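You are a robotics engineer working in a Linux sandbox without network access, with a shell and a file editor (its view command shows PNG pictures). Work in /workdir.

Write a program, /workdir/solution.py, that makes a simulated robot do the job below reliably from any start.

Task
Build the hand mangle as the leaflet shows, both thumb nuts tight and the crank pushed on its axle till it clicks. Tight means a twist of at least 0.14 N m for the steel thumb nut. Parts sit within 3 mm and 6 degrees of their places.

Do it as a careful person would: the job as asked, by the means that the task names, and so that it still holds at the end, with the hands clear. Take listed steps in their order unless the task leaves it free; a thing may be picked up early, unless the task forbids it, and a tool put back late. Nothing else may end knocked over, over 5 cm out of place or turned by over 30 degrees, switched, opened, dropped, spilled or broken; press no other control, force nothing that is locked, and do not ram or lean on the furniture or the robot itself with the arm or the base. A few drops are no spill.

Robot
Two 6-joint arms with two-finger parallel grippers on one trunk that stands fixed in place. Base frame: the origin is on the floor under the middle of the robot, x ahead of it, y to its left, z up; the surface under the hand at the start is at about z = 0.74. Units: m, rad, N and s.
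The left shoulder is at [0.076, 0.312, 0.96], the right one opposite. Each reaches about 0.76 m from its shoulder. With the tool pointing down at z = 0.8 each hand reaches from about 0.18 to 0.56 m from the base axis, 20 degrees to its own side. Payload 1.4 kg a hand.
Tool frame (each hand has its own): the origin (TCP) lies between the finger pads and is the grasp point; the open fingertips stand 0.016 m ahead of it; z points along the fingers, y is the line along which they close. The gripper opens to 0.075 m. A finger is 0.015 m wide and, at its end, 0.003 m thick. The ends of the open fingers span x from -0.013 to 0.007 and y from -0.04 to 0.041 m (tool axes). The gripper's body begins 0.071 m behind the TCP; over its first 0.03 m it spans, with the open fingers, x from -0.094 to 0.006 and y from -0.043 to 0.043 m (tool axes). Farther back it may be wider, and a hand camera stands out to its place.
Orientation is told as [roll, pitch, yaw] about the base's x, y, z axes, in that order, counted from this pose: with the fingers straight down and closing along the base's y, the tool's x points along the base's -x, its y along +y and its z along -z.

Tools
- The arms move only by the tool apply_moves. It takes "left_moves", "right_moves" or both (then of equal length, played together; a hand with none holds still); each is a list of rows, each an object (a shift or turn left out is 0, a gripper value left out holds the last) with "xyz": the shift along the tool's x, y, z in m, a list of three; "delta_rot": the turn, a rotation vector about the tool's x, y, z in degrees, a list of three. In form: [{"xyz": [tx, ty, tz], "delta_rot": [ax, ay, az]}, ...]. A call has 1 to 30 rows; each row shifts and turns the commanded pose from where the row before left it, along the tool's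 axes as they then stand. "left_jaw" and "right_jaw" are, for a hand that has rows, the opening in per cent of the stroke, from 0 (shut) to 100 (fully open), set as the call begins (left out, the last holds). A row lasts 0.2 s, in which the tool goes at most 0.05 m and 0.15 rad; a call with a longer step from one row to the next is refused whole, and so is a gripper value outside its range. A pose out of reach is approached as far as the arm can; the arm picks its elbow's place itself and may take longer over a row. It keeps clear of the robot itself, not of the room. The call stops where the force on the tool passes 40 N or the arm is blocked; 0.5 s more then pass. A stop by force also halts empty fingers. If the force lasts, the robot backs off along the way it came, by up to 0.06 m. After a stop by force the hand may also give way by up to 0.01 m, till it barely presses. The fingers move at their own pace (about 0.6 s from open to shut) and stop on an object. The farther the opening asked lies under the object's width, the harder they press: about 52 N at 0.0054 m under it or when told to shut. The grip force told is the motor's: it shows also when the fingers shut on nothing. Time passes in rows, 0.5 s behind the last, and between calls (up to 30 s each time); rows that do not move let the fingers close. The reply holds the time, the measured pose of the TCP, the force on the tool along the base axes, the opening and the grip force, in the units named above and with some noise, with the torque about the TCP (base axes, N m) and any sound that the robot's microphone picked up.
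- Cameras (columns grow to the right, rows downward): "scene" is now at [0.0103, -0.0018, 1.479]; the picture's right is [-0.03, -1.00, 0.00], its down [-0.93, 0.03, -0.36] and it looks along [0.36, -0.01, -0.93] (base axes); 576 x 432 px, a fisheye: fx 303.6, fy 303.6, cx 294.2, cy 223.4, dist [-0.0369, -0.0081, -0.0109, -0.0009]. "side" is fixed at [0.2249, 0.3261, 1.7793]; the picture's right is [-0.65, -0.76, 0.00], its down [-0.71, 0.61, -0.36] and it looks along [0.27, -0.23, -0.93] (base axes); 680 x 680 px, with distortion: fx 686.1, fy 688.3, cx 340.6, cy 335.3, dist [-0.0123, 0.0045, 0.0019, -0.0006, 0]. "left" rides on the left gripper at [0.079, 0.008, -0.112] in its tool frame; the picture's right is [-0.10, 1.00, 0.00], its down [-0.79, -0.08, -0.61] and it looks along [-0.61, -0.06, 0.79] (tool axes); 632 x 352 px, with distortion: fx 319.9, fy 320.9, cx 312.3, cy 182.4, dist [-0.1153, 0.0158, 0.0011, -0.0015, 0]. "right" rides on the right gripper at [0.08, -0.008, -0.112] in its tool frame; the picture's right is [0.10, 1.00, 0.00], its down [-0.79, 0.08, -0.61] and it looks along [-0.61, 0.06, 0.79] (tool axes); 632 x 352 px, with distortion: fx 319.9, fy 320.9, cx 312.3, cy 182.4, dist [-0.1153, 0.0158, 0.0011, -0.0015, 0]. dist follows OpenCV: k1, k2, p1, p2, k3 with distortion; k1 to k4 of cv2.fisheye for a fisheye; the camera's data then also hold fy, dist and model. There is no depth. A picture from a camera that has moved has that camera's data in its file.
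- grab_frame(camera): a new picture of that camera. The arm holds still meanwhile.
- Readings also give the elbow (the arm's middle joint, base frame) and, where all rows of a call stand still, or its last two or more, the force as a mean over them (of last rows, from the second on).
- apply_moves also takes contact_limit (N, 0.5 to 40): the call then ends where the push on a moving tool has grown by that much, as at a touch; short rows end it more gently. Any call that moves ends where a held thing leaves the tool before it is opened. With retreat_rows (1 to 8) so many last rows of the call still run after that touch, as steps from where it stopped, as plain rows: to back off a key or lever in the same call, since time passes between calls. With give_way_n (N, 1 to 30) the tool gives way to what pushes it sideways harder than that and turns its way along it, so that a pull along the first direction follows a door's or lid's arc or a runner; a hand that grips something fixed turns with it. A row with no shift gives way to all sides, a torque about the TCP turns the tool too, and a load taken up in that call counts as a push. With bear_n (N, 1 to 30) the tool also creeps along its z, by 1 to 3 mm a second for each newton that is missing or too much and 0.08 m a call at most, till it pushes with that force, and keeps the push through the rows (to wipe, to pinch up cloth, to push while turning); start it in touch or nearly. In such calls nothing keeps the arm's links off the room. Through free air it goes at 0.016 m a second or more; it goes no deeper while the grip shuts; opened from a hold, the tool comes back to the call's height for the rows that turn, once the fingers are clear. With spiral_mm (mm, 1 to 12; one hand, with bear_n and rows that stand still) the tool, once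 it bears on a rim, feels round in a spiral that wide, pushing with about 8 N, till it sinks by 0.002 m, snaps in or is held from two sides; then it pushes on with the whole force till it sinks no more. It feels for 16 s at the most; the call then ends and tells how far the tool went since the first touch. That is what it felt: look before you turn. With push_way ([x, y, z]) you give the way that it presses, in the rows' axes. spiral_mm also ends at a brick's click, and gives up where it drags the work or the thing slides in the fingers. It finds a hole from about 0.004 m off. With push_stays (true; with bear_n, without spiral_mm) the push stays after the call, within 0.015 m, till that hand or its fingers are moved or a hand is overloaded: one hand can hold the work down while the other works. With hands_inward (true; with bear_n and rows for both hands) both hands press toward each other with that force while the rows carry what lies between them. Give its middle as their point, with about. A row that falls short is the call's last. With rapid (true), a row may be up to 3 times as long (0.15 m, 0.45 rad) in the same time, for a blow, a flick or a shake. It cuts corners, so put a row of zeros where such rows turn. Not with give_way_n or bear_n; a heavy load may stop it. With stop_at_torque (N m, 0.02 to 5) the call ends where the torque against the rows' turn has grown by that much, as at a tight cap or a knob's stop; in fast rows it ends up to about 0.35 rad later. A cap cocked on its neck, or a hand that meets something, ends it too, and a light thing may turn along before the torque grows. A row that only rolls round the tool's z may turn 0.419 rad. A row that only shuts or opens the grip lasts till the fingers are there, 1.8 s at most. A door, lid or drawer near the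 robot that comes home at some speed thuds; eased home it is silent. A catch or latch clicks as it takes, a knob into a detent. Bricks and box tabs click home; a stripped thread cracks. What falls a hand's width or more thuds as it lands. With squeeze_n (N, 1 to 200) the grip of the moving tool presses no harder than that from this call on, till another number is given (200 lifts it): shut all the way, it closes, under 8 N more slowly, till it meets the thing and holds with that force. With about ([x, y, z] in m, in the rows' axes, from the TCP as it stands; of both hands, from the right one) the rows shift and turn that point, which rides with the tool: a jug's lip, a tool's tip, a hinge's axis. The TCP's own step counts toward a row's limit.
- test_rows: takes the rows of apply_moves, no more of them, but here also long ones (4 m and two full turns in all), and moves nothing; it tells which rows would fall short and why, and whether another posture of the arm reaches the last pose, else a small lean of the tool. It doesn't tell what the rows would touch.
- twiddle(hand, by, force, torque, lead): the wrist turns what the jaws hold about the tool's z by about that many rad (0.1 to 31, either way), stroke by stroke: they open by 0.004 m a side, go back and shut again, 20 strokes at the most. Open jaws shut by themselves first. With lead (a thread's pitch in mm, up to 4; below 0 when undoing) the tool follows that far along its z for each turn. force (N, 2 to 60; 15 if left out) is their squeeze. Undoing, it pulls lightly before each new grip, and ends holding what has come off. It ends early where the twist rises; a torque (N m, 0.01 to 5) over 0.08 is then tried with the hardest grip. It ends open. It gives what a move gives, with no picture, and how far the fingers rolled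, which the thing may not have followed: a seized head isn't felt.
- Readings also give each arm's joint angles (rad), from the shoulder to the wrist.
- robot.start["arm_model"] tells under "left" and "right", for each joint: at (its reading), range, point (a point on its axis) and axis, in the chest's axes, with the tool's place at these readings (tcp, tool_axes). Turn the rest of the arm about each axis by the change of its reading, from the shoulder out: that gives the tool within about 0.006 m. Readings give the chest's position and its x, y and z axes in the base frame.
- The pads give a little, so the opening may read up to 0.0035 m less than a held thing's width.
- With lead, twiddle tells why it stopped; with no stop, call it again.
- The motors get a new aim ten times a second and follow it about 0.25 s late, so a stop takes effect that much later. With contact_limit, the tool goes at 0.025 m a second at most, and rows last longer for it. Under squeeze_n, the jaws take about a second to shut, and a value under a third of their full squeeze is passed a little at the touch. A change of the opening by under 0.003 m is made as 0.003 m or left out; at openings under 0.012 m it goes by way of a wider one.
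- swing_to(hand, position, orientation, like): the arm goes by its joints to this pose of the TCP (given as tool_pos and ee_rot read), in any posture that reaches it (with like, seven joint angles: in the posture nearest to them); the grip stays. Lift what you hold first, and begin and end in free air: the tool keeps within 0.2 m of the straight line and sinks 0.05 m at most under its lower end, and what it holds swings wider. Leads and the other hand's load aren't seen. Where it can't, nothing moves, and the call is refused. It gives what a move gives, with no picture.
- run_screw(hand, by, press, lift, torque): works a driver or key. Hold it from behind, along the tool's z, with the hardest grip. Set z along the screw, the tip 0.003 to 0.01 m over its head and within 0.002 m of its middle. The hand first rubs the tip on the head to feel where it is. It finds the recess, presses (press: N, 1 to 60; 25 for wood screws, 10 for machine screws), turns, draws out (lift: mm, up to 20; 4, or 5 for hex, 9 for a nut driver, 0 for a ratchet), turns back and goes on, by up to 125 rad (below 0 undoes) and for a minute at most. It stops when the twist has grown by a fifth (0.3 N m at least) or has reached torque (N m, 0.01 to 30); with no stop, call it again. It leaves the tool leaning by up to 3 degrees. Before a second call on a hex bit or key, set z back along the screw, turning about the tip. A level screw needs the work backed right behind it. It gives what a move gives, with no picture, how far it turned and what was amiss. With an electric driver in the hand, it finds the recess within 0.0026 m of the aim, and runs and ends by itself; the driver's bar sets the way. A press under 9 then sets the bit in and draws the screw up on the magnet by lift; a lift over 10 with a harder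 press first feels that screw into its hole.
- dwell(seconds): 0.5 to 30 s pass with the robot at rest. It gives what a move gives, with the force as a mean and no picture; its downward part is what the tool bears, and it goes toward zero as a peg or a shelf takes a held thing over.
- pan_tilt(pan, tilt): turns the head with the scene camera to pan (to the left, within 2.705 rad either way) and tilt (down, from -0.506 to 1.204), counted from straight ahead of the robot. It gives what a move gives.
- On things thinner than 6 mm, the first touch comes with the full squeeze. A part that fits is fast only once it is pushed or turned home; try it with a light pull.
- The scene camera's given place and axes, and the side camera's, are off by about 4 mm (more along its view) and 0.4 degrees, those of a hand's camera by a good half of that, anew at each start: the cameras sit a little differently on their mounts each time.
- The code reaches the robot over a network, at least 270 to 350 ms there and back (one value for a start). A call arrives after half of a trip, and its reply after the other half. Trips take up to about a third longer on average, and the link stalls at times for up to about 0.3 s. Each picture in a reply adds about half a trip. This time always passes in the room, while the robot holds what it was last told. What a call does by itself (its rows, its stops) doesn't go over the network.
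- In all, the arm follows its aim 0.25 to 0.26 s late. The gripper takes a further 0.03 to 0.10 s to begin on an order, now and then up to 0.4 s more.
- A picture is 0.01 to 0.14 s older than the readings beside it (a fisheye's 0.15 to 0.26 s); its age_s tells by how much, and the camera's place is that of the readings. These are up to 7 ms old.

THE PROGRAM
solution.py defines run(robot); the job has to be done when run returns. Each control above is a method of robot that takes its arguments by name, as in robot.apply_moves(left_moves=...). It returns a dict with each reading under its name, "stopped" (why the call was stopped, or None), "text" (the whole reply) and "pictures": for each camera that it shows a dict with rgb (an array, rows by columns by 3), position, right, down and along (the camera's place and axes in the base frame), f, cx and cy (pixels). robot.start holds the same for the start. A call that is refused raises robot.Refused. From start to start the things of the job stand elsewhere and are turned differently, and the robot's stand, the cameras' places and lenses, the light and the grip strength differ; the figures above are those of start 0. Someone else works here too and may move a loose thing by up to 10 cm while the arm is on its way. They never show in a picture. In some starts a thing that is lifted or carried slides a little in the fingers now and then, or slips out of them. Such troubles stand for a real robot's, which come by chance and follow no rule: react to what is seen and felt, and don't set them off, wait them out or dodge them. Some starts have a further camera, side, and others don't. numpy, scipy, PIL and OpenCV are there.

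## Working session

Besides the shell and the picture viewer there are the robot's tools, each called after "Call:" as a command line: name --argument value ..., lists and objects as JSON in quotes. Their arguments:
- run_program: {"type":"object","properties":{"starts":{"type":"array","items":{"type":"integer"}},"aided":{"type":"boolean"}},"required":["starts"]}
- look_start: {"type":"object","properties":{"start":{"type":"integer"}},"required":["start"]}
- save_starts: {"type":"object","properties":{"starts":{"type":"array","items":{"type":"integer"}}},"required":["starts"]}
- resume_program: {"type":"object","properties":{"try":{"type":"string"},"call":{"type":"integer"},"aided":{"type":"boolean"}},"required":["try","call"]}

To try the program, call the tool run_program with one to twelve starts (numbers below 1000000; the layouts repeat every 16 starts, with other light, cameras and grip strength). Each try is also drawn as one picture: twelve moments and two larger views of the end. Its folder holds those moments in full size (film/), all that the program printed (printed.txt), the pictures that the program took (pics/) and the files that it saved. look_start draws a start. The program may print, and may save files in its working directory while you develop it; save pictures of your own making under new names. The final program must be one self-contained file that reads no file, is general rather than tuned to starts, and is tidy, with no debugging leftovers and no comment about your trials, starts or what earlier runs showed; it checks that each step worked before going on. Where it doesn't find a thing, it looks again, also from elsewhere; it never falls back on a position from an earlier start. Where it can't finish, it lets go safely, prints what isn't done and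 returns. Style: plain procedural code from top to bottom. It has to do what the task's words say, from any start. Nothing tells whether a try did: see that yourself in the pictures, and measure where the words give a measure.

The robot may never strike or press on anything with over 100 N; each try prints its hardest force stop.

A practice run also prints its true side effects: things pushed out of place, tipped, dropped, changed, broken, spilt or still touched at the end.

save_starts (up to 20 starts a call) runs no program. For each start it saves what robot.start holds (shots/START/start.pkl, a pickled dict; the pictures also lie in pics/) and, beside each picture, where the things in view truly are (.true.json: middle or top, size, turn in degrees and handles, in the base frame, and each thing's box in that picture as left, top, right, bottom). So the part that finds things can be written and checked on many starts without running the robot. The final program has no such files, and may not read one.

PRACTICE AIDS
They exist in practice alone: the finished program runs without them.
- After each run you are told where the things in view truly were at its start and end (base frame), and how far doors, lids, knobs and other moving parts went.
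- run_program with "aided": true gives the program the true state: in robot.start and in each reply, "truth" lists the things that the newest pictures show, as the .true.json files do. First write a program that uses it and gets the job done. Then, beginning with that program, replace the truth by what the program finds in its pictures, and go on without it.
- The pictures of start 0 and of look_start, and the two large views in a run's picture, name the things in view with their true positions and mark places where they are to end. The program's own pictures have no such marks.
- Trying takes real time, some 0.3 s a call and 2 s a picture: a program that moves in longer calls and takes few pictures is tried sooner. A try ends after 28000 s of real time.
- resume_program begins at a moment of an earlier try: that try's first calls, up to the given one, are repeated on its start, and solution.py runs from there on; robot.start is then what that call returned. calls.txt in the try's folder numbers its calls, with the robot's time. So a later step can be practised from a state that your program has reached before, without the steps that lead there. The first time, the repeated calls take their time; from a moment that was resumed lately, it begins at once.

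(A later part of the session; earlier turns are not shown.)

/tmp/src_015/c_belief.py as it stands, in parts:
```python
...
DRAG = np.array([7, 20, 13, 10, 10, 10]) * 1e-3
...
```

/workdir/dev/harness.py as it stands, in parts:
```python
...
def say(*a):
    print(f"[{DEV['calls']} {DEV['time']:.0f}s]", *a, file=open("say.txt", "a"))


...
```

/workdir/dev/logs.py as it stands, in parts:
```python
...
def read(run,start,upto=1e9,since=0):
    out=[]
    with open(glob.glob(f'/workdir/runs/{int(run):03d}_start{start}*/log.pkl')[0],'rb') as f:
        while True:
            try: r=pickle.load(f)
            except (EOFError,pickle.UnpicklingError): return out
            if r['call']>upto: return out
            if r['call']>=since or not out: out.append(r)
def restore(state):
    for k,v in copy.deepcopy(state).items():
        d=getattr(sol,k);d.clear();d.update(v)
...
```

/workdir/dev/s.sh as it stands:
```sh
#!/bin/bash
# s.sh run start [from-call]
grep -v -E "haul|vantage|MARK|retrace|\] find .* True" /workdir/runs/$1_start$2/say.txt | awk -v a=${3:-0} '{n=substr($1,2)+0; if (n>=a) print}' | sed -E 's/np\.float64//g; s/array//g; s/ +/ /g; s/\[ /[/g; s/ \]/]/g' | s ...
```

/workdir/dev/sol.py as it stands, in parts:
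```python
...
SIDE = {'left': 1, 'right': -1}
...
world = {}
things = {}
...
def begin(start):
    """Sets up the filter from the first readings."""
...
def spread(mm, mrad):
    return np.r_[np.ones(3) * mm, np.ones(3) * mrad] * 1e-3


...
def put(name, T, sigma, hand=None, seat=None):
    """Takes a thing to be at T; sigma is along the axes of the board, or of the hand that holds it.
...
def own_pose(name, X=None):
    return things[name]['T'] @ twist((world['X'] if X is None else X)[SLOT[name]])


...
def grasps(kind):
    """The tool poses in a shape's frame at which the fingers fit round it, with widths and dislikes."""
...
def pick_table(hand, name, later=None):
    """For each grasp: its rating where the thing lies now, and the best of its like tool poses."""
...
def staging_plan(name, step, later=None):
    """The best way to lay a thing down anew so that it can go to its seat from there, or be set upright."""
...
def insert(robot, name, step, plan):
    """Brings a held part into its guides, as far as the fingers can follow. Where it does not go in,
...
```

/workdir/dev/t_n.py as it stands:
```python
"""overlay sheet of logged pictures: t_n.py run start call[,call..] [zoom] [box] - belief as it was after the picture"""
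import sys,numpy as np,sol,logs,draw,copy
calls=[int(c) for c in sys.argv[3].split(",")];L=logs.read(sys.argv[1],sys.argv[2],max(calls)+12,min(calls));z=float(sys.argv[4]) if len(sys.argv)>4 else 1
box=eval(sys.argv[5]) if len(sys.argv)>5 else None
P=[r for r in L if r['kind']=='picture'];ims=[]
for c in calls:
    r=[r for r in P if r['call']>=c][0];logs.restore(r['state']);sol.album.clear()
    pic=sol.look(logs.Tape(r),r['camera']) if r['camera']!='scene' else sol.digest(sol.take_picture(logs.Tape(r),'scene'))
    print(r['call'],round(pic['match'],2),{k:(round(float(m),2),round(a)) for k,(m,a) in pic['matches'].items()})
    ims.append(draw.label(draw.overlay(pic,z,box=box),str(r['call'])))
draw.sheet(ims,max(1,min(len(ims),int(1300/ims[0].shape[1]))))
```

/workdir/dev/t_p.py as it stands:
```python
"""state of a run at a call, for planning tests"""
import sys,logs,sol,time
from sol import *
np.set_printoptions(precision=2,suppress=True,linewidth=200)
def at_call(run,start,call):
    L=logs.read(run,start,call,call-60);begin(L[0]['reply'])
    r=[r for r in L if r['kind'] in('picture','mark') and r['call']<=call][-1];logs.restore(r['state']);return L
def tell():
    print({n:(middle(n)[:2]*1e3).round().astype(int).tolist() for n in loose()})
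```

```bash
cd /workdir; grep -n "find buffer_1" runs/018_start39/say.txt | head -4 | cut -c1-200; cd dev; timeout 300 python3 t_n.py 018 39 1296,1306,1309 1.0
```

```text
10:[31 62s] find buffer_1 True [-203.7 -271.2    8.6] true [-204. -271.    8.] yaw 14.0 tilt 0 est-true [ 0.3 -0.2  0.6]
408:[1306 2919s] find buffer_1 True [-204.  -271.4    8.1] true [-202.4 -270.4    8. ] yaw 7.0 tilt 0 est-true [-1.7 -0.9  0.1]
414:[1320 2967s] find buffer_1 True [-204.  -271.4    8.2] true [-202.4 -270.4    8. ] yaw 7.0 tilt 0 est-true [-1.7 -0.9  0.2]
420:[1333 3012s] find buffer_1 True [-204.  -271.4    8.2] true [-202.4 -270.4    8. ] yaw 7.0 tilt 0 est-true [-1.7 -1.   0.2]
1296 0.55 {'board': (0.34, 122), 'base': (0.89, 93), 'bar': (0.39, 68), 'crank': (0.58, 100), 'nut_2': (0.68, 37), 'buffer_1': (0.0, 58)}
1306 0.71 {'board': (0.79, 197), 'base': (0.61, 98), 'frame_2': (0.61, 49), 'lower_roller': (0.84, 34), 'upper_roller': (0.74, 34), 'bar': (0.84, 101), 'pan': (0.6, 31), 'crank': (0.72, 117), 'upper_bearing_1': (0.51, 43), 'upper_bearing_2': (0.56, 21), 'lower_bearing_1': (0.47, 6), 'nut_1': (0.8, 32), 'buffer_2': (0.64, 18), 'apron': (0.55, 36), 'frame_1': (0.78, 85), 'lower_bearing_2': (0.6, 38)}
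1309 0.48 {'board': (0.27, 108), 'base': (0.81, 61), 'lower_roller': (0.3, 14), 'bar': (0.32, 60), 'pan': (0.73, 34), 'crank': (0.5, 107), 'nut_2': (0.49, 15), 'frame_1': (0.88, 21), 'buffer_1': (0.0, 58)}
```

View /workdir/v/a.png

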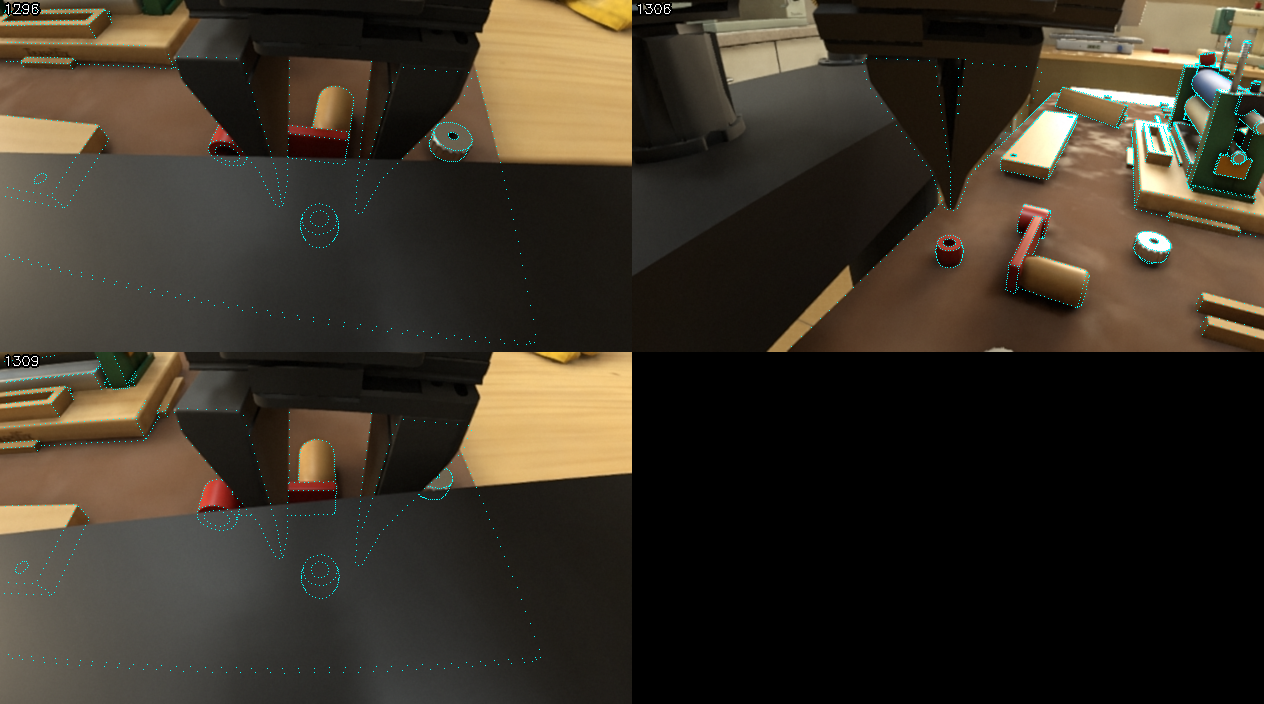

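```bash
cd /workdir; cat src/d_seeing.py
```

```text
# ---------------------------------------------------------------- fitting shapes to a picture's edges

FINGER_NAMES = ('finger_1', 'finger_2')


def project(pic, P):
    """Points in the camera's frame to pixels."""
    z = np.maximum(P[..., 2], 1e-3)
    x, y, d = P[..., 0] / z, P[..., 1] / z, pic['dist']
    r2 = x * x + y * y
    if pic['model'] == 'fisheye':
        r = np.sqrt(r2) + 1e-9
        t = np.arctan(r)
        s = t * np.polyval([d[3], d[2], d[1], d[0], 1], t * t) / r
        u, v = x * s, y * s
    else:
        r2 = np.minimum(r2, 2.5)
        s = 1 + r2 * (d[0] + r2 * (d[1] + r2 * d[4]))
        u, v = x * s + 2 * d[2] * x * y + d[3] * (r2 + 2 * x * x), y * s + d[2] * (r2 + 2 * y * y) + 2 * d[3] * x * y
    return np.stack([pic['f'] * u + pic['cx'], pic['fy'] * v + pic['cy']], -1)


def in_picture(pic, P, border=3):
    uv, size = project(pic, P), np.array(pic['rgb'].shape[1::-1])
    return (P[..., 2] > .02) & ((uv > border) & (uv < size - 1 - border)).all(-1)


def sample(image, uv):
    flat = uv.reshape(-1, 2).astype(np.float32)
    padded = np.vstack([flat, np.zeros((1000 - len(flat) % 1000, 2), np.float32)]).reshape(-1, 1000, 2)
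    values = cv2.remap(image, padded, None, cv2.INTER_LINEAR, borderMode=cv2.BORDER_REPLICATE)
    return values.reshape(padded.size // 2, -1)[:len(flat)].reshape(*uv.shape[:-1], *image.shape[2:])


def camera(pic, X=None):
    X, hand = world['X'] if X is None else X, pic['hand']
    if 'view' in pic:
        return pic['view']
    if hand:
        return tool(hand, X=X) @ arms[hand]['eye'] @ twist(X[..., SLOT[hand, 'eye']])
    return stand(X) @ pic['read'] @ twist(X[..., SLOT['head']])


def camera_on(pic, carrier, X):
    """The camera's pose on the board (carrier None) or in a hand's tool."""
    if carrier is None:
        return camera(pic, X)
    if carrier == pic['hand']:
        return arms[carrier]['eye'] @ twist(X[..., SLOT[carrier, 'eye']])
    return inv(tool(carrier, X=X)) @ camera(pic, X)


def carrier_of(pic, name):
    return pic['hand'] if name in FINGER_NAMES else things[name]['hand'] if name in things else None


def bodies(pic, X=None):
    """All that a picture may show: name -> (shape, pose in the camera's frame)."""
    X, hand = world['X'] if X is None else X, pic['hand']
    seen = {carrier: inv(camera_on(pic, carrier, X)) for carrier in {None, hand, *(thing['hand'] for thing in things.values())}}
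    out = {'board': (SHAPES['board'], seen[None])}
    if hand:
        out['palm'] = (PALM, seen[hand])
        out.update({name: (FINGERS[s], seen[hand] @ shift(EY * s * pic['opening'] / 2)) for name, s in zip(FINGER_NAMES, BOTH)})
    out.update({('arm', k): (body, seen[None] @ T) for k, (body, T) in enumerate(pic['other_arm'])})
    out.update({name: (shape_of(name), seen[None] @ T) for name, T in lost().items()})
    out.update({name: (shape_of(name), seen[thing['hand']] @ own_pose(name, X)) for name, thing in things.items()})
    return out


def hidden(P, posed):
    """Which points (camera's frame) lie behind one of the posed shapes."""
    distance = np.linalg.norm(P, axis=1)
    rays, out = P / distance[:, None], np.zeros(len(P), bool)
    for body, M in posed:
        for c in body['pieces']:
            mid = move(M, c['mid'])
            near = np.flatnonzero(~out & (mid @ mid - (rays @ mid) ** 2 < c['radius'] ** 2))
            if len(near):
                normals = c['planes'][:, :3] @ M[:3, :3].T
                slope = rays[near] @ normals.T
                t = (normals @ M[:3, 3] - c['planes'][:, 3] - 8e-5) / np.where(np.abs(slope) < 1e-9, 1e-9, slope)
                enter, leave = np.where(slope < 0, t, 0).max(1), np.where(slope >= 0, t, 9).min(1)
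                out[near[enter < np.minimum(leave, distance[near])]] = True
    return out


def facing_edges(body, eye):
    """The edge points that face an eye (shape's frame)."""
    E = body['edges']
    ray = unit(eye - E[:, :3])
    a, b = (ray * E[:, 6:9]).sum(1), (ray * E[:, 9:12]).sum(1)
    low, high = np.minimum(a, b), np.maximum(a, b)
    return np.flatnonzero(np.choose(E[:, 13].astype(int), [(high > 0) & ((low < 0) | (low > .08)), low > 0, a > .2, a * b < 0]))


def edge_weight(E, eye):
    """An outline counts for more than an edge between two faces in view."""
    ray = eye - E[:, :3]
    return E[:, 12] * np.where(np.minimum((ray * E[:, 6:9]).sum(1), (ray * E[:, 9:12]).sum(1)) > 0, .5, 1)


def lit(upward):
    """Glossy steel stands out where it faces up; elsewhere it mirrors what it lies on."""
    return np.clip(.15 + 2 * upward, .15, 1)


def visible_edges(pic, posed, names):
    found = {}
    for name in names:
        body, M = posed[name]
        i = facing_edges(body, inv(M)[:3, 3])
        C = move(M, body['edges'][i, :3])
        inside = in_picture(pic, C)
        found[name] = i[inside], C[inside]
    covered = hidden(np.vstack([C for i, C in found.values()]), posed.values())
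    parts = np.split(covered, np.cumsum([len(i) for i, C in found.values()]))
    return {name: i[~part] for (name, (i, C)), part in zip(found.items(), parts) if (~part).sum() > 5}


def edge_geometry(pic, body, M, i):
    """For edge points: pixel, normal in the picture, how a twist of the shape moves them along it, and weight."""
    E = body['edges'][i]
    C = move(M, E[:, :3])
    uv = project(pic, C)
    D = np.stack([project(pic, C + 1e-5 * M[:3, k]) - uv for k in range(3)], 2) / 1e-5
    tangent = np.einsum('nij,nj->ni', D, E[:, 3:6])
    normal = unit(tangent)[:, ::-1] * [1, -1]
    g = np.einsum('ni,nij->nj', normal, D)
    weight = edge_weight(E, inv(M)[:3, 3]) * np.minimum(np.linalg.norm(tangent, axis=1) * E[:, 14] / 3, 1)
    weight *= lit(unit(E[:, 6:9] + E[:, 9:12]) @ (pic['up'] @ M[:3, :3]) + 2 * (1 - E[:, 15]))
    return uv, normal, np.c_[g, np.cross(E[:, :3], g)], weight


def find_edges(pic, uv, normal, reach):
    """The offset along the normal to the likeliest edge within reach pixels, and how sure it is."""
    s = np.arange(-reach - 1.5, reach + 1.6, .5)
    across = np.array([-1.2, 0, 1.2])[:, None] * (normal[:, ::-1] * [1, -1])[:, None, None]
    line = sample(np.float32(pic['rgb']), uv[:, None, None] + s[:, None, None] * normal[:, None, None] + across).mean(2)
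    step = np.linalg.norm(line[:, 3:] - line[:, :-3], axis=2)
    contrast = step / np.sqrt((line[:, 3:] + line[:, :-3]).mean(2) / 2 + 20)
    s = (s[3:] + s[:-3]) / 2
    peak = (step[:, 1:-1] >= step[:, :-2]) & (step[:, 1:-1] > step[:, 2:])
    score = peak * np.sqrt(contrast[:, 1:-1]) * np.exp(-(s[1:-1] / reach) ** 2)
    rows, k = np.arange(len(uv)), score.argmax(1) + 1
    sure = np.clip((contrast[rows, k] - .35) / 1.5, 0, 1) * peak.any(1)
    # an edge's true place shows in the light itself, not in the picture's gamma-coded values
    light = (line + 8) ** 2
    step = np.linalg.norm(light[:, 3:] - light[:, :-3], axis=2)
    near = (k[:, None] + [-1, 0, 1]).clip(1, len(s) - 2)
    k = near[rows, step[rows[:, None], near].argmax(1)]
    a, b, c = step[rows, k - 1], step[rows, k], step[rows, k + 1]
    return s[k] + (.25 * (a - c) / np.minimum(a - 2 * b + c, -1e-6)).clip(-.5, .5), sure


def edge_terms(pic, body, M, i, reach):
    uv, normal, J, weight = edge_geometry(pic, body, M, i)
    # edges that run a rarer way say more about whether the shape is there
    common = (normal @ ((normal.T * weight) @ normal) * normal).sum(1) / (weight.sum() + 1e-9)
    return (J, *find_edges(pic, uv, normal, reach), weight, weight / (common + .15))


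def edge_evidence(terms, x, reach):
    """Robust normal equations of edge terms at the twist x, and the share of the edges that is matched."""
    J, offset, sure, weight, share = terms
    miss = offset - J @ x
    w = sure * weight / (1 + (miss * 4 / reach) ** 2) ** 2 / (reach / 2) ** 2
    return J.T @ (J * w[:, None]), J.T @ (w * offset), share @ ((sure > .12) * np.exp(-(miss / .8) ** 2)) / (share.sum() + 1e-9)


def insight(pic, name):
    """How much a picture can tell about a thing's twist."""
    posed = bodies(pic)
    seen = visible_edges(pic, posed, [name])
    if not seen:
        return np.zeros((6, 6))
    uv, normal, J, weight = edge_geometry(pic, *posed[name], seen[name])
    return J.T @ (J * weight[:, None])


def camera_slopes(pic, carrier, X):
    """How the camera's twist on a carrier depends on the state."""
    keys = ['stand', 'head'] + [(hand, term) for hand in {pic['hand'], carrier} - {None} for term in ARM_TERMS]
    used, slopes = np.concatenate([SLOT[key] for key in keys]), np.zeros((6, len(X)))
    slopes[:, used] = untwist(inv(camera_on(pic, carrier, X)) @ camera_on(pic, carrier, X + np.eye(len(X))[used] * 1e-6)).T / 1e-6
    return slopes


def fit_all(pic, X, names, reaches):
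    """One iterated update of the filter, begun at X. Returns state, information and (match, amount) per thing."""
    prior = np.linalg.inv(world['P'])
    slopes = {carrier: camera_slopes(pic, carrier, X) for carrier in {carrier_of(pic, name) for name in names}}
    H, matches = prior, {}
    for k, reach in enumerate(reaches):
        posed, blocks = bodies(pic, X), {}
        if k % 2 == 0:
            seen = visible_edges(pic, posed, names)
        for name, i in seen.items():
            body, M = posed[name]
            A = -adjoint(inv(M)) @ slopes[carrier_of(pic, name)]
            if name in things:
                A[:, SLOT[name]] += np.eye(6)
            # no shape is exact, so no picture pins it down better than this
            slack = .3 if name in FINGER_NAMES else .15
            blocks[name] = edge_terms(pic, body, M, i, reach), A, np.diag(spread(slack, slack / body['radius']) ** 2)
        dx = np.zeros(len(X))
        for _ in range(3):
            H, g = prior.copy(), prior @ (world['X'] - X)
            for name, (terms, A, noise) in blocks.items():
                h, b, match = edge_evidence(terms, A @ dx, reach)
                soften = np.linalg.inv(np.eye(6) + h @ noise)
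                H += A.T @ soften @ h @ A
                g += A.T @ soften @ b
                matches[name] = match, terms[3].sum()
            dx = np.linalg.solve(H, g)
        X = X + dx
    return X, H, matches


def edge_maps(pic):
    """For eight directions: how clearly each pixel is on an edge that runs that way (up to 127)."""
    if 'maps' not in pic:
        smooth = cv2.GaussianBlur(np.float32(pic['rgb']), (0, 0), .8)
        gx, gy = cv2.Sobel(smooth, -1, 1, 0) / 5.3, cv2.Sobel(smooth, -1, 0, 1) / 5.3
        xx, xy, yy = (gx * gx).sum(2), (gx * gy).sum(2), (gy * gy).sum(2)
        strength = np.clip((np.sqrt((xx + yy) / (smooth.mean(2) + 20)) - .3) / 1.2, 0, 1)
        angle = .5 * np.arctan2(2 * xy, xx - yy)
        pic['maps'] = np.stack([np.uint8(127 * strength * np.cos(angle - k * np.pi / 8) ** 8 + .5) for k in range(8)])
    return pic['maps']


def widened(pic, size):
    """The edge maps made size pixels lenient, with clutter counting against them and an empty border."""
    if ('wide', size) not in pic:
        wide = np.stack([cv2.GaussianBlur(cv2.dilate(m, np.ones((size, size))), (0, 0), size * .3) for m in edge_maps(pic)])
        pic['wide', size] = np.pad(np.int8(wide) - np.int8(.7 * wide.mean(0) + .5), ((0, 0), (1, 1), (1, 1)))
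    return pic['wide', size]


def support(maps, bins, uv, weights=None):
    """The mean of the maps at the pixels, between -1 and 1."""
    u, v = np.moveaxis((uv + 1.5).astype(np.int32), -1, 0)
    return np.average(maps[bins, v.clip(0, maps.shape[1] - 1), u.clip(0, maps.shape[2] - 1)], -1, weights) / 127


def direction_bins(normal):
    return np.round(np.arctan2(normal[..., 1], normal[..., 0]) / np.pi * 8).astype(int) % 8


def peaks(score, places, apart, count):
    """The indices of the best scores whose places lie apart."""
    score, best = score.astype(float), []
    while len(best) < count and score.max() > -np.inf:
        best.append(score.argmax())
        score[(np.abs(places - places[best[-1]]) <= apart).all(1)] = -np.inf
    return best


def likely_views(pic, names, doubt, count):
    """Twists of the camera, drawn from its doubt and bred toward those under which the shapes' edges are found."""
    posed = bodies(pic)
    seen = visible_edges(pic, posed, names)
    if not seen:
        return np.zeros((1, 6))
    rows = []
    for name, i in seen.items():
        body, M = posed[name]
        uv, normal, J, weight = edge_geometry(pic, body, M, i)
        rows.append(np.c_[move(M, body['edges'][i, :3]), J @ adjoint(inv(M)), direction_bins(normal), weight])
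    rows = np.vstack(rows)
    rows = rows[np.searchsorted(np.cumsum(rows[:, 10]), np.linspace(0, rows[:, 10].sum(), 252)[1:-1])]
    C, J, bins = rows[:, :3], rows[:, 3:9], rows[:, 9].astype(int)
    rng, firmness = np.random.default_rng(0), np.linalg.inv(doubt)
    trials = rng.normal(size=(count, 6)) @ np.linalg.cholesky(doubt).T * 1.2
    for width in (11, 9, 7, 5, 5, 3):
        maps = widened(pic, width)
        score = np.concatenate([support(maps, bins, project(pic, move(batch, C)))
                                for batch in np.array_split(inv(twist(trials)), len(trials) // 300 + 1)])
        score -= .002 * (trials @ firmness * trials).sum(1)
        best = trials[peaks(score, trials @ np.linalg.cholesky(J.T @ J / len(J) + 1e-3 * firmness), width / 5, 25)]
        step = np.linalg.cholesky(np.linalg.inv(J.T @ J / len(J) / (width / 4) ** 2 + 2 * firmness))
        trials = np.vstack([best, np.repeat(best, 40, 0) + rng.normal(size=(40 * len(best), 6)) @ step.T])
    return best[:4]


def agreement(matches, names, caution=10):
    """How well, and on how many edges, the named shapes agree with a picture."""
    rows = [matches[name] for name in names if name in matches]
    amount = sum(n for m, n in rows)
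    return sum(m * n for m, n in rows) / (amount + caution + 1e-9), amount


def update(pic, names, guides, search=0):
    """Fits the filter to a picture. With search, it first tries so many views for the shapes named as guides.
    Returns the state, its covariance, the matches and the guides' agreement."""
    starts, reaches, P = [world['X']], (5, 4, 3, 2, 1.5, 1.5), world['P']
    if search:
        A = camera_slopes(pic, carrier_of(pic, guides[0]), world['X'])
        doubt = A @ P @ A.T + np.diag(spread(.1, .1) ** 2)
        starts = world['X'] + likely_views(pic, guides, doubt, search) @ np.linalg.solve(doubt, A @ P)
    X, H, matches = max((fit_all(pic, X, names, reaches) for X in starts), key=lambda fit: agreement(fit[2], guides))
    wrong = [name for name, (match, amount) in matches.items() if match < .25 and name in things and name != 'base']
    if wrong:
        X, H, rest = fit_all(pic, X, [name for name in names if name not in wrong], (2, 1.5))
        matches.update(rest)
    P = np.linalg.inv(H)
    return X, (P + P.T) / 2, matches, agreement(matches, [name for name in guides if name not in wrong])


def take_picture(robot, name):
    hand = name if name in SIDE else None
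    pic = dict(robot.grab_frame(camera=name)['pictures'][name], hand=hand, other_arm=[], matches={})
    pic.update(read=read_camera(pic), up=read_camera(pic)[2, :3])
    if hand:
        pic.update(opening=arms[hand]['opening'], other_arm=arm_bodies(OTHER[hand]))
    for hand, arm in arms.items():
        # an arm's unexplained error fades into a new one as the arm moves
        kept, i = np.exp(-np.linalg.norm(arm['q'] - arm['seen_at']) / .6 - .02), SLOT[hand, 'drift']
        world['X'][i] *= kept
        world['P'][i] *= kept
        world['P'][:, i] *= kept
        loosen((hand, 'drift'), np.array(ARM_TERMS['drift'][1]) * 1e-3 * np.sqrt(1 - kept ** 2))
        arm['seen_at'] = arm['q']
    loosen('stand', np.array([.1, .1, 0, 0, 0, .3]) * 1e-3)
    jolt(.1)
    for thing in things.keys() - {'base'}:
        loosen(thing, spread(.1, 1))
    return pic


def digest(pic, search=0):
    """Learns from a picture, searching more widely if it does not show what was expected."""
    hand = pic['hand']
    pic.pop('view', None)
    if hand and not arms[hand]['sighted']:
        X, P, matches, (match, amount) = update(pic, FINGER_NAMES, FINGER_NAMES, 1500)
        if match > .5:
            world.update(X=X, P=P)
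            arms[hand]['sighted'] = True
    names = ['board'] + [name for name in bodies(pic) if name in things]
    guides = ['board'] + [name for name in names[1:] if not things[name]['hand']]
    A = camera_slopes(pic, None, world['X'])
    unsure = np.diag(A @ world['P'] @ A.T)[3:].max() > .008 ** 2
    X, P, matches, (match, amount) = update(pic, names, guides, search or 4000 * unsure)
    if match < .5 and amount > 80 and hand:
        calm = world['P'].copy()
        loosen('stand', np.array([12, 12, 0, 0, 0, 25]) * 1e-3)
        loosen((hand, 'zero'), spread(8, 15))
        wider = update(pic, names, guides, 4000)
        if wider[3][0] > match + .1:
            X, P, matches, (match, amount) = wider
        world['P'] = calm
    pic.update(matches=matches, match=match, sound=match > .35 or amount <= 80)
    if pic['sound']:
        world.update(X=X, P=P)
    pic['view'] = camera(pic)
    return pic
```

```bash
cd /workdir; cat > dev/odd.sh <<'E'
#!/bin/bash
# odd.sh run [starts]: the anomalies of a run
r=$1; shift
for d in $( [ $# -gt 0 ] && for s in $@; do echo /workdir/runs/${r}_start$s; done || ls -d /workdir/runs/${r}_start*); do
echo -n "== ${d##*start}: "
awk '{c=substr($1,2)} /PLAN/{n=$5} /STAGE/{n=$4; if($NF=="None") o("noStage")} 
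function o(w){k=w"("n")"; if(k==last){m++}else{if(m>1)printf "x%d",m; printf " %s:%s",c,k; last=k; m=1}}
/come_to failed/{o("come"); cf=1; next} /pick False/{if(!cf)o("pickF" $NF)} /pick /{cf=0} /Stopped in/{o("STOP-"$5"-"$NF)} /RELEASE.*False/{o("relF")} /TROUBLE/{o("TROUBLE")} /REFUSED/{o("REFUSED")} /laid False/{o("laidF")} /find .* False False/{o("findF")} /TIGHTEN.*False/{o("tightF")} /PRESS False/{o("pressF")} /DRAG False/{o("dragF")} /lined/{L++} /RELEASE/{if(L>2)printf " %s:lined%d(%s)",c,L,n; L=0} /OUT OF TIME/{o("TIME")} END{if(m>1)printf "x%d",m; print " end",$2}' $d/say.txt | sed -E 's/_bearing_/B/g; s/_roller/R/g; s/lower/l/g; s/upper/u/g; s/STOP-/!/g' | cut -c1-900
done
E
chmod +x dev/odd.sh; dev/odd.sh 018
```

```text
== 32:  211:lined3(pan) 258:!line_up-reach(frame_2) 608:!come_to-back(bar) 652:!lay_down-one(nut_1) 661:come(nut_1) 669:!lay_down-one(nut_1) 679:noStage(nut_1)x5 849:findF(nut_1) 966:findF(nut_2)x5 1446:TIME(nut_2) end 4303s]
== 34:  39:noStage(pan)x2 226:relF(pan) 235:pickF69.4(pan) 245:!pick-one(pan) 692:come(nut_1) end 2750s]
== 35:  468:relF(buffer_1) 644:lined7(nut_1) end 2294s]
== 36:  41:!lay_down-one(lB2) 134:noStage(pan) 308:come(lR) 828:pickF53.8(apron) 835:noStage(apron)x5 1106:findF(apron)x2 1290:TIME(apron) end 3706s]
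== 37:  end 2422s]
== 39:  43:!lay_down-one(apron) 49:noStage(apron) 191:lined5(pan)x2 198:!pick-one(frame_1) 289:!try_step-in(frame_1) 339:lined10(frame_2)x8 1028:!pick-one(frame_1) 1060:lined57(frame_1) 1105:come(lB2) 1296:come(buffer_1)x10 end 3371s]
== 41:  end 2346s]
== 42:  91:laidF(nut_2) 191:come(buffer_2) 209:come(lB2) 622:lined7(uB2) 934:pickF53.6(apron) 939:noStage(apron)x8 1232:findF(apron) end 3449s]
== 43:  525:lined4(uB1) 732:lined3(nut_2) 908:!pick-one(apron) 1021:findF(apron) 1101:noStage(apron)x2 1277:TIME(apron) end 3629s]
== 44:  730:!wind-one(nut_2) 839:findF(nut_2)x6 1449:TIME(nut_2) end 4307s]
== 45:  68:laidF(apron) 72:noStage(apron) 248:lined4(frame_1)x2 648:!try_step-one(nut_1) 664:!lay_down-one(nut_1) 728:come(nut_1) 742:laidF(nut_1) 942:noStage(apron)x5 1120:findF(apron)x2 1244:TIME(apron) end 3557s]
== 47:  46:!lay_down-one(pan) 153:pickF29.9(buffer_2) 180:!lay_down-one(buffer_2) 258:relF(pan) 263:come(pan) 304:relF(pan) 371:lined3(pan) 939:lined8(nut_1) 1119:pickF53.3(apron) 1124:noStage(apron)x7 1349:findF(apron) 1363:TIME(apron) end 3620s]
```

```bash
cd /workdir; dev/s.sh 018 39 191 | head -42 | cut -c1-170; echo ...; dev/s.sh 018 39 985 | head -32 | cut -c1-170
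```

```text
[191 464s] RELEASE pan True 1.9 true [0.2 0.3 31.] yaw 83.0 tilt 0 e [0.8 -0.3 0.]
[191 464s] PLAN 1 frame_1 left score 1.27/1.29 w 16 drop 0.0 lean 10 10
[198 490s] STOPPED apply_moves stopped in row 6 (left hand): the held thing left the tool
[198 490s] Stopped in pick stopped in row 6 (left hand): the held thing left the tool
[199 492s] freed
[204 501s] PLAN 1 frame_1 left score 1.28/1.30 w 16 drop 0.0 lean 10 10
[210 517s] pick True o 15.5
[221 542s] lined [-0.3 -0.2 143.2] 0.5 [0.72, 0.77] true [-0.7 97.9 212.] yaw 83.0 tilt 0 e [0.7 -1.1 0.2]
[223 548s] sink 137.8 [-2.1 -0.4 136.9] 2.2
[228 556s] lined [0.6 0.6 0.] [1. 1. 143.6] 1.4 [0.65, 0.82] true [0. 100. 212.] yaw 83.0 tilt 1 e [0.8 -2.4 0.6]
[230 561s] sink 137.7 [-0.3 1.4 136.8] 1.4
[242 582s] lined [0.9 -0.9 0.] [1.7 -1.3 144.8] 2.2 [0.7, 0.8] true [0.4 97. 213.] yaw 83.0 tilt 0 e [1. -1.4 0.8]
[244 587s] sink 138.0 [-1.4 -0.9 137.] 1.7
[249 595s] lined [-0.9 0.9 0.] [-1.2 1.2 144.8] 1.8 [0.67, 0.83] true [-2. 99.7 213.] yaw 83.0 tilt 0 e [0.8 -1.8 0.8]
[251 601s] sink 137.9 [-2.9 1.7 137.] 3.4
[256 608s] lined [-0.3 -1.2 0.] [-0.2 -0.9 143.7] 1.1 [0.71, 0.82] true [-0.7 97.9 212.] yaw 84.0 tilt 1 e [0.6 -1.9 0.7]
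[258 614s] sink 137.6 [-1.7 -0.7 136.7] 1.9
[272 641s] lined [-1.8 -0.6 0.] [-1.7 -0.5 144.6] 1.8 [0.73, 0.81] true [-3.8 98.5 213.] yaw 83.0 tilt 0 e [1.3 -1.7 0.6]
[274 646s] sink 138.2 [-3.6 -0.2 137.2] 3.6
[279 654s] lined [0.3 1.5 0.] [0.8 1.4 144.] 1.6 [0.72, 0.81] true [-1. 99.9 212.] yaw 84.0 tilt 0 e [1. -1.4 1.]
[281 660s] sink 138.2 [-1.8 1.9 137.2] 2.7
[286 668s] lined [0.3 -1.8 0.] [-0. -1.9 144.1] 1.9 [0.73, 0.86] true [-1.6 96.8 212.] yaw 84.0 tilt 0 e [0.6 -1.6 1.1]
[288 673s] sink 138.4 [-1.9 -1.4 137.4] 2.4
[289 675s] Stopped in try_step does not go in
[291 678s] putting frame_1 [-116. -34. 0.] [0. 0. 1.]
[300 706s] laid [-116.7 -34.3 47.] true [-116.6 -33.2 47.] yaw -7.0 tilt 0 e [-0. -1.1 -0.]
[300 706s] freed
[300 706s] PLAN 1 frame_2 left score 1.17/1.25 w 56 drop 0.0 lean 40 40
[306 723s] pick True o 55.6
[314 741s] lined [-0.1 -0. 142.8] 0.1 [0.79, 0.8] true [-0.9 98.9 211.] yaw -97.0 tilt 0 e [1. -2.1 0.8]
[316 746s] sink 138.2 [-2. 0.3 137.2] 2.1
[320 751s] lined [0.6 -0.9 0.] [0.7 -1.1 143.6] 1.4 [0.8, 0.74] true [-0.6 96.9 212.] yaw -98.0 tilt 0 e [1.5 -1.1 0.6]
[325 763s] sink 123.4 [-0.6 1.5 121.5] 1.7
[334 780s] sink 0.7 [-0.6 0.1 0.7] 0.6
[339 786s] RELEASE frame_2 True 0.6 true [-0.9 98.9 69.] yaw -97.0 tilt 0 e [0.9 -1.9 0.2]
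[339 786s] PLAN 2 frame_1 right score 1.28/1.28 w 16 drop 0.0 lean 20 20
[346 807s] pick True o 15.5
[360 838s] lined [-0.6 0.7 143.7] 1.0 [0.75, 0.79] true [-0.3 -94.5 212.] yaw -96.0 tilt 1 e [-0.4 -1.8 0.7]
[362 843s] sink 138.5 [-2.3 -0.7 137.5] 2.4
[366 848s] lined [0.6 -0.6 0.] [-0.1 -0.7 143.3] 0.8 [0.72, 0.79] true [-0. -96.5 212.] yaw -96.0 tilt 0 e [-0. -1.2 0.3]
[368 853s] sink 138.3 [-1.1 -1.4 137.4] 1.9
[377 869s] lined [1.2 0.6 0.] [1. 0.4 144.2] 1.2 [0.74, 0.82] true [0.8 -95.4 213.] yaw -96.0 tilt 1 e [0.1 -1.2 0.2]
...
[987 2161s] lined [1.2 -1.5 0.] [0.6 -1.4 143.9] 1.7 [0.94, 0.86] true [2.1 -97.2 213.] yaw -97.0 tilt 1 e [-0.8 -1.2 -0.1]
[989 2167s] sink 138.3 [5.5 0. 137.4] 5.6
[994 2175s] lined [-1.2 1.2 0.] [-1.5 0.6 144.6] 1.7 [0.91, 0.85] true [-0.3 -94.5 213.] yaw -97.0 tilt 0 e [-0.9 -1.8 0.6]
[996 2180s] sink 138.4 [2.3 2.5 137.4] 3.7
[997 2182s] Stopped in try_step does not go in
[999 2185s] putting frame_1 [40. -322. 0.] [0. 0. 1.]
[1009 2213s] laid [39.7 -323.5 47.] true [43.6 -320.8 47.] yaw -82.0 tilt 0 e [-3.9 -2.6 -0.]
[1009 2213s] freed
[1021 2247s] checked below 2 2
[1021 2247s] PLAN 2 frame_1 right score 0.79/1.25 w 16 drop 0.0 lean 70 70
[1028 2265s] STOPPED apply_moves stopped in row 5 (right hand): the held thing left the tool
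[1028 2265s] Stopped in pick stopped in row 5 (right hand): the held thing left the tool
[1029 2267s] freed
[1034 2277s] PLAN 2 frame_1 right score 0.69/1.25 w 56 drop 0.0 lean 40 40
[1040 2293s] pick True o 55.6
[1049 2314s] lined [0. 0.4 142.6] 0.5 [0.71, 0.84] true [1.8 -95.3 212.] yaw 84.0 tilt 0 e [-1.6 -1.4 -0.4]
[1055 2330s] sink -0.2 [-0.8 -0. -0.2] 0.8
[1060 2335s] RELEASE frame_1 True 0.7 true [0.8 -95.4 69.] yaw 84.0 tilt 0 e [-1.1 -1.7 0.2]
[1060 2335s] PLAN 3 lower_bearing_2 right score 0.36/1.14 w 26 drop 0.0 lean 40 40
[1060 2335s] STAGE lower_bearing_2 [-193.3 175.7 9.2] up [0. -0. 1.] ('right', 5.6, ([56., -314., 0.]), ([0., 0., 1.]), 40, 40)
[1067 2360s] pick True o 25.2
[1076 2379s] laid [56.9 -315.2 9.4] true [58.8 -312.9 9.] yaw -67.0 tilt 0 e [-1.9 -2.2 0.4]
[1076 2379s] PLAN 3 lower_bearing_1 left score 0.83/1.15 w 26 drop 0.01 lean 30 30
[1083 2400s] pick True o 25.4
[1093 2423s] lined [0.5 0.2 77.8] 0.7 [0.9, 0.62] true [0. 100. 131.] yaw -96.0 tilt 0 e [0.6 -2.5 0.2]
[1096 2430s] sink -0.6 [-0.2 -0.2 21.4] 0.4
[1101 2436s] RELEASE lower_bearing_1 True 0.3 true [-0.9 98.9 53.] yaw -97.0 tilt 0 e [1.1 -2. 0.5]
[1101 2436s] PLAN 4 lower_bearing_2 right score 1.12/1.12 w 26 drop 0.0 lean 0 0
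[1105 2449s] come_to failed lower_bearing_2 [58.9 -228.2 10.2]
[1105 2449s] pick False o 39.9
[1105 2449s] PLAN 4 lower_bearing_2 right score 1.12/1.12 w 26 drop 0.0 lean 0 0
[1111 2465s] pick True o 25.6
```

```bash
cd /workdir/dev; cat t_plan.py; cat > /tmp/a.py <<'E'
import sys; sys.path.insert(0,'/workdir/dev')
from t_p import *
at_call(18,32,680); tell()
n='nut_1'; print(own_pose(n))
for h in SIDE:
    s,T=pick_table(h,n); print(h,np.sort(s)[::-1][:12])
E
timeout 200 python3 /tmp/a.py; timeout 200 python3 t_n.py 018 32 673,679 1
```

```text
"""planning only: all stagings and steps by teleport, from the true layouts"""
import sys,time;sys.path.insert(0,'/workdir/dev')
import sol,mock,pickle
from sol import *
np.set_printoptions(precision=0,suppress=True,linewidth=200)
out=[]
def restage(robot,name,step,later=None):
    p=staging_plan(name,step,later)
    if not p: out.append(name+'!NOPLACE');return False
    put(name,p['rest'],spread(1,5));world['staged'].append(p['label']);out.append('%s>%d,%d(%.1f)'%(name.replace('_bearing',''),*(middle(name)[:2]*1e3),p['score'])+'r%d'%p['label'][1]*(p['label'][1]>0));return True
def pick(robot,name,plan): out.append('[%s %.1f]'%(name.replace('_bearing',''),plan['score'])) if plan['score']<.45 else None;return True
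def release(robot,name,step,plan):
    T=plan['goal']@inv(plan['grasp']);put(name,T,spread(1,5),seat=inv(own_pose('base'))@T);return True
def drag(robot,goal,tol):
    hs=[handle_plan(h,stand()@inv(goal))['score'] for h in SIDE];out.append('DRAG %.1f %.1f'%tuple(hs))
    world['stand']=goal;return True
def tighten(robot,name): world['tight'].add(name);return True
def press(robot): world['clicks']=1;return True
def doubt(name): out.append(name+'!DOUBT')
yes=lambda *a,**k:True
class R: Refused=ZeroDivisionError
for k,v in dict(restage=restage,pick=pick,insert=yes,release=release,drag_board=drag,make_room=yes,start_thread=yes,tighten=tighten,press_crank=press,play=yes,survey=yes,find_board=yes,check_below=yes,doubt=doubt,clear_away=yes,TROUBLES=(ZeroDivisionError,)).items(): setattr(sol,k,v)
for s in map(int,sys.argv[1:]):
    out.clear();t=time.time()
    begin(pickle.load(open(f'/workdir/shots/{s}/start.pkl','rb')));mock.lay_out(sol,s)
    f=prepare(R) or build(R);drag(R,at(x=8)@world['home'],0)
    print(s,'%.0fs'%(time.time()-t),f,' '.join(out),flush=True)
{'apron': [-141, -168], 'crank': [-137, -240], 'nut_2': [-137, -348]}
673 0.77 {'board': (0.86, 196), 'base': (0.57, 19), 'lower_roller': (0.24, 3), 'apron': (0.73, 73), 'crank': (0.74, 104)}
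679 0.76 {'board': (0.84, 285), 'base': (0.8, 108), 'frame_1': (0.84, 16), 'frame_2': (0.57, 15), 'lower_roller': (0.91, 11), 'upper_roller': (0.11, 4), 'pan': (0.51, 47), 'apron': (0.73, 72), 'crank': (0.78, 26), 'lower_bearing_2': (0.33, 7)}Traceback (most recent call last):
  File "/tmp/a.py", line 4, in <module>
    n='nut_1'; print(own_pose(n))
                     ~~~~~~~~^^^
  File "/workdir/dev/sol.py", line 454, in own_pose
    return things[name]['T'] @ twist((world['X'] if X is None else X)[SLOT[name]])
           ~~~~~~^^^^^^
KeyError: 'nut_1'
```

View /workdir/v/a.png

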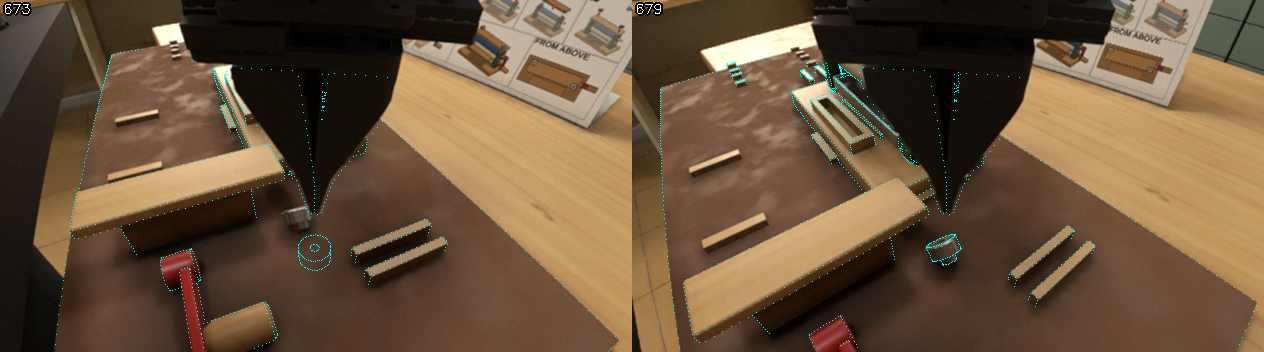

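```bash
cd /workdir/dev; cat > /tmp/a.py <<'E'
import sys; sys.path.insert(0,'/workdir/dev')
from t_p import *
L=logs.read(18,32,700,670);begin(L[0]['reply'])
r=[r for r in L if r['kind']=='mark' and 'nut_1' in r['state']['things']]
print([(x['call']) for x in L if x['kind']=='mark'])
r=[r for r in L if r['kind']=='picture'][-1];logs.restore(r['state'])
n='nut_1'
if n not in things: put(n,world['last'][n],spread(1,10))
print(own_pose(n))
G,w,d=grasps('nut')
for h in SIDE:
    s,T=pick_table(h,n); i=np.argsort(-s)[:6];print(h,s[i],w[i],G[i,2,2],G[i,2,1],T[i,2,2])
print(staging_plan(n,12))
del things['apron']
for h in SIDE:
    s,T=pick_table(h,n); i=np.argsort(-s)[:6];print(h,s[i],w[i],G[i,2,2],G[i,2,1],T[i,2,2])
print(staging_plan(n,12) is not None)
E
timeout 200 python3 /tmp/a.py; cat mock.py | grep -n "def lay_out" -A22
```

```text
[670, 679, 685, 692]
[[-0.59  0.8   0.08 -0.06]
 [-0.53 -0.46  0.71 -0.2 ]
 [ 0.61  0.38  0.7   0.01]
 [ 0.    0.    0.    1.  ]]
left [-0.25 -0.25 -0.37 -0.37 -0.39 -0.39] [0.02 0.02 0.02 0.02 0.02 0.02] [-0.64 -0.64 -0.77 -0.77 -0.64 -0.64] [ 0. -0. -0.  0. -0.  0.] [-0.82 -0.82 -0.75 -0.75 -0.82 -0.82]
right [-0.02 -0.02 -0.04 -0.04 -0.07 -0.07] [0.02 0.02 0.02 0.02 0.02 0.02] [-0.5  -0.5  -0.64 -0.64 -0.34 -0.34] [ 0.  0.  0. -0.  0.  0.] [-0.95 -0.95 -0.97 -0.97 -0.73 -0.73]
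None
left [0.12 0.12 0.11 0.11 0.04 0.04] [0.02 0.02 0.02 0.02 0.02 0.02] [-0.77 -0.77 -0.77 -0.77 -0.64 -0.64] [0. 0. 0. 0. 0. 0.] [-0.97 -0.97 -0.97 -0.97 -0.91 -0.91]
right [1. 1. 1. 1. 1. 1.] [0.02 0.02 0.02 0.02 0.02 0.02] [ 0.   -0.   -0.17 -0.17 -0.34 -0.34] [ 0. -0. -0.  0.  0. -0.] [-0.72 -0.72 -0.83 -0.83 -0.91 -0.91]
True
60:def lay_out(S,start):
61-    """the belief as after a perfect survey"""
62-    import logs
63-    L,o=logs.layout(start);S.world['stand']=S.inv(S.shift(o));S.forget('stand',S.spread(.5,1));S.put('base',S.at(),S.spread(.01,.01))
64-    for n,T in S.JIG_PLACES.items(): S.put(n,T,S.spread(1,5)*S.ON_FLAT)
65-    for kind,p,yaw,tilt in L:
66-        n=[n for n in S.KINDS if S.KINDS[n]==kind and n not in S.things]
67-        if not n: continue
68-        R=S.turn(S.EZ,np.radians(yaw+90*('bearing' in kind or kind in('pan','apron'))))@S.turn(S.EY,np.radians(tilt))
69-        S.put(n[0],S.shift(p)@R@S.shift(-S.SHAPES[kind]['mid']),S.spread(1,5)*S.ON_FLAT)
```

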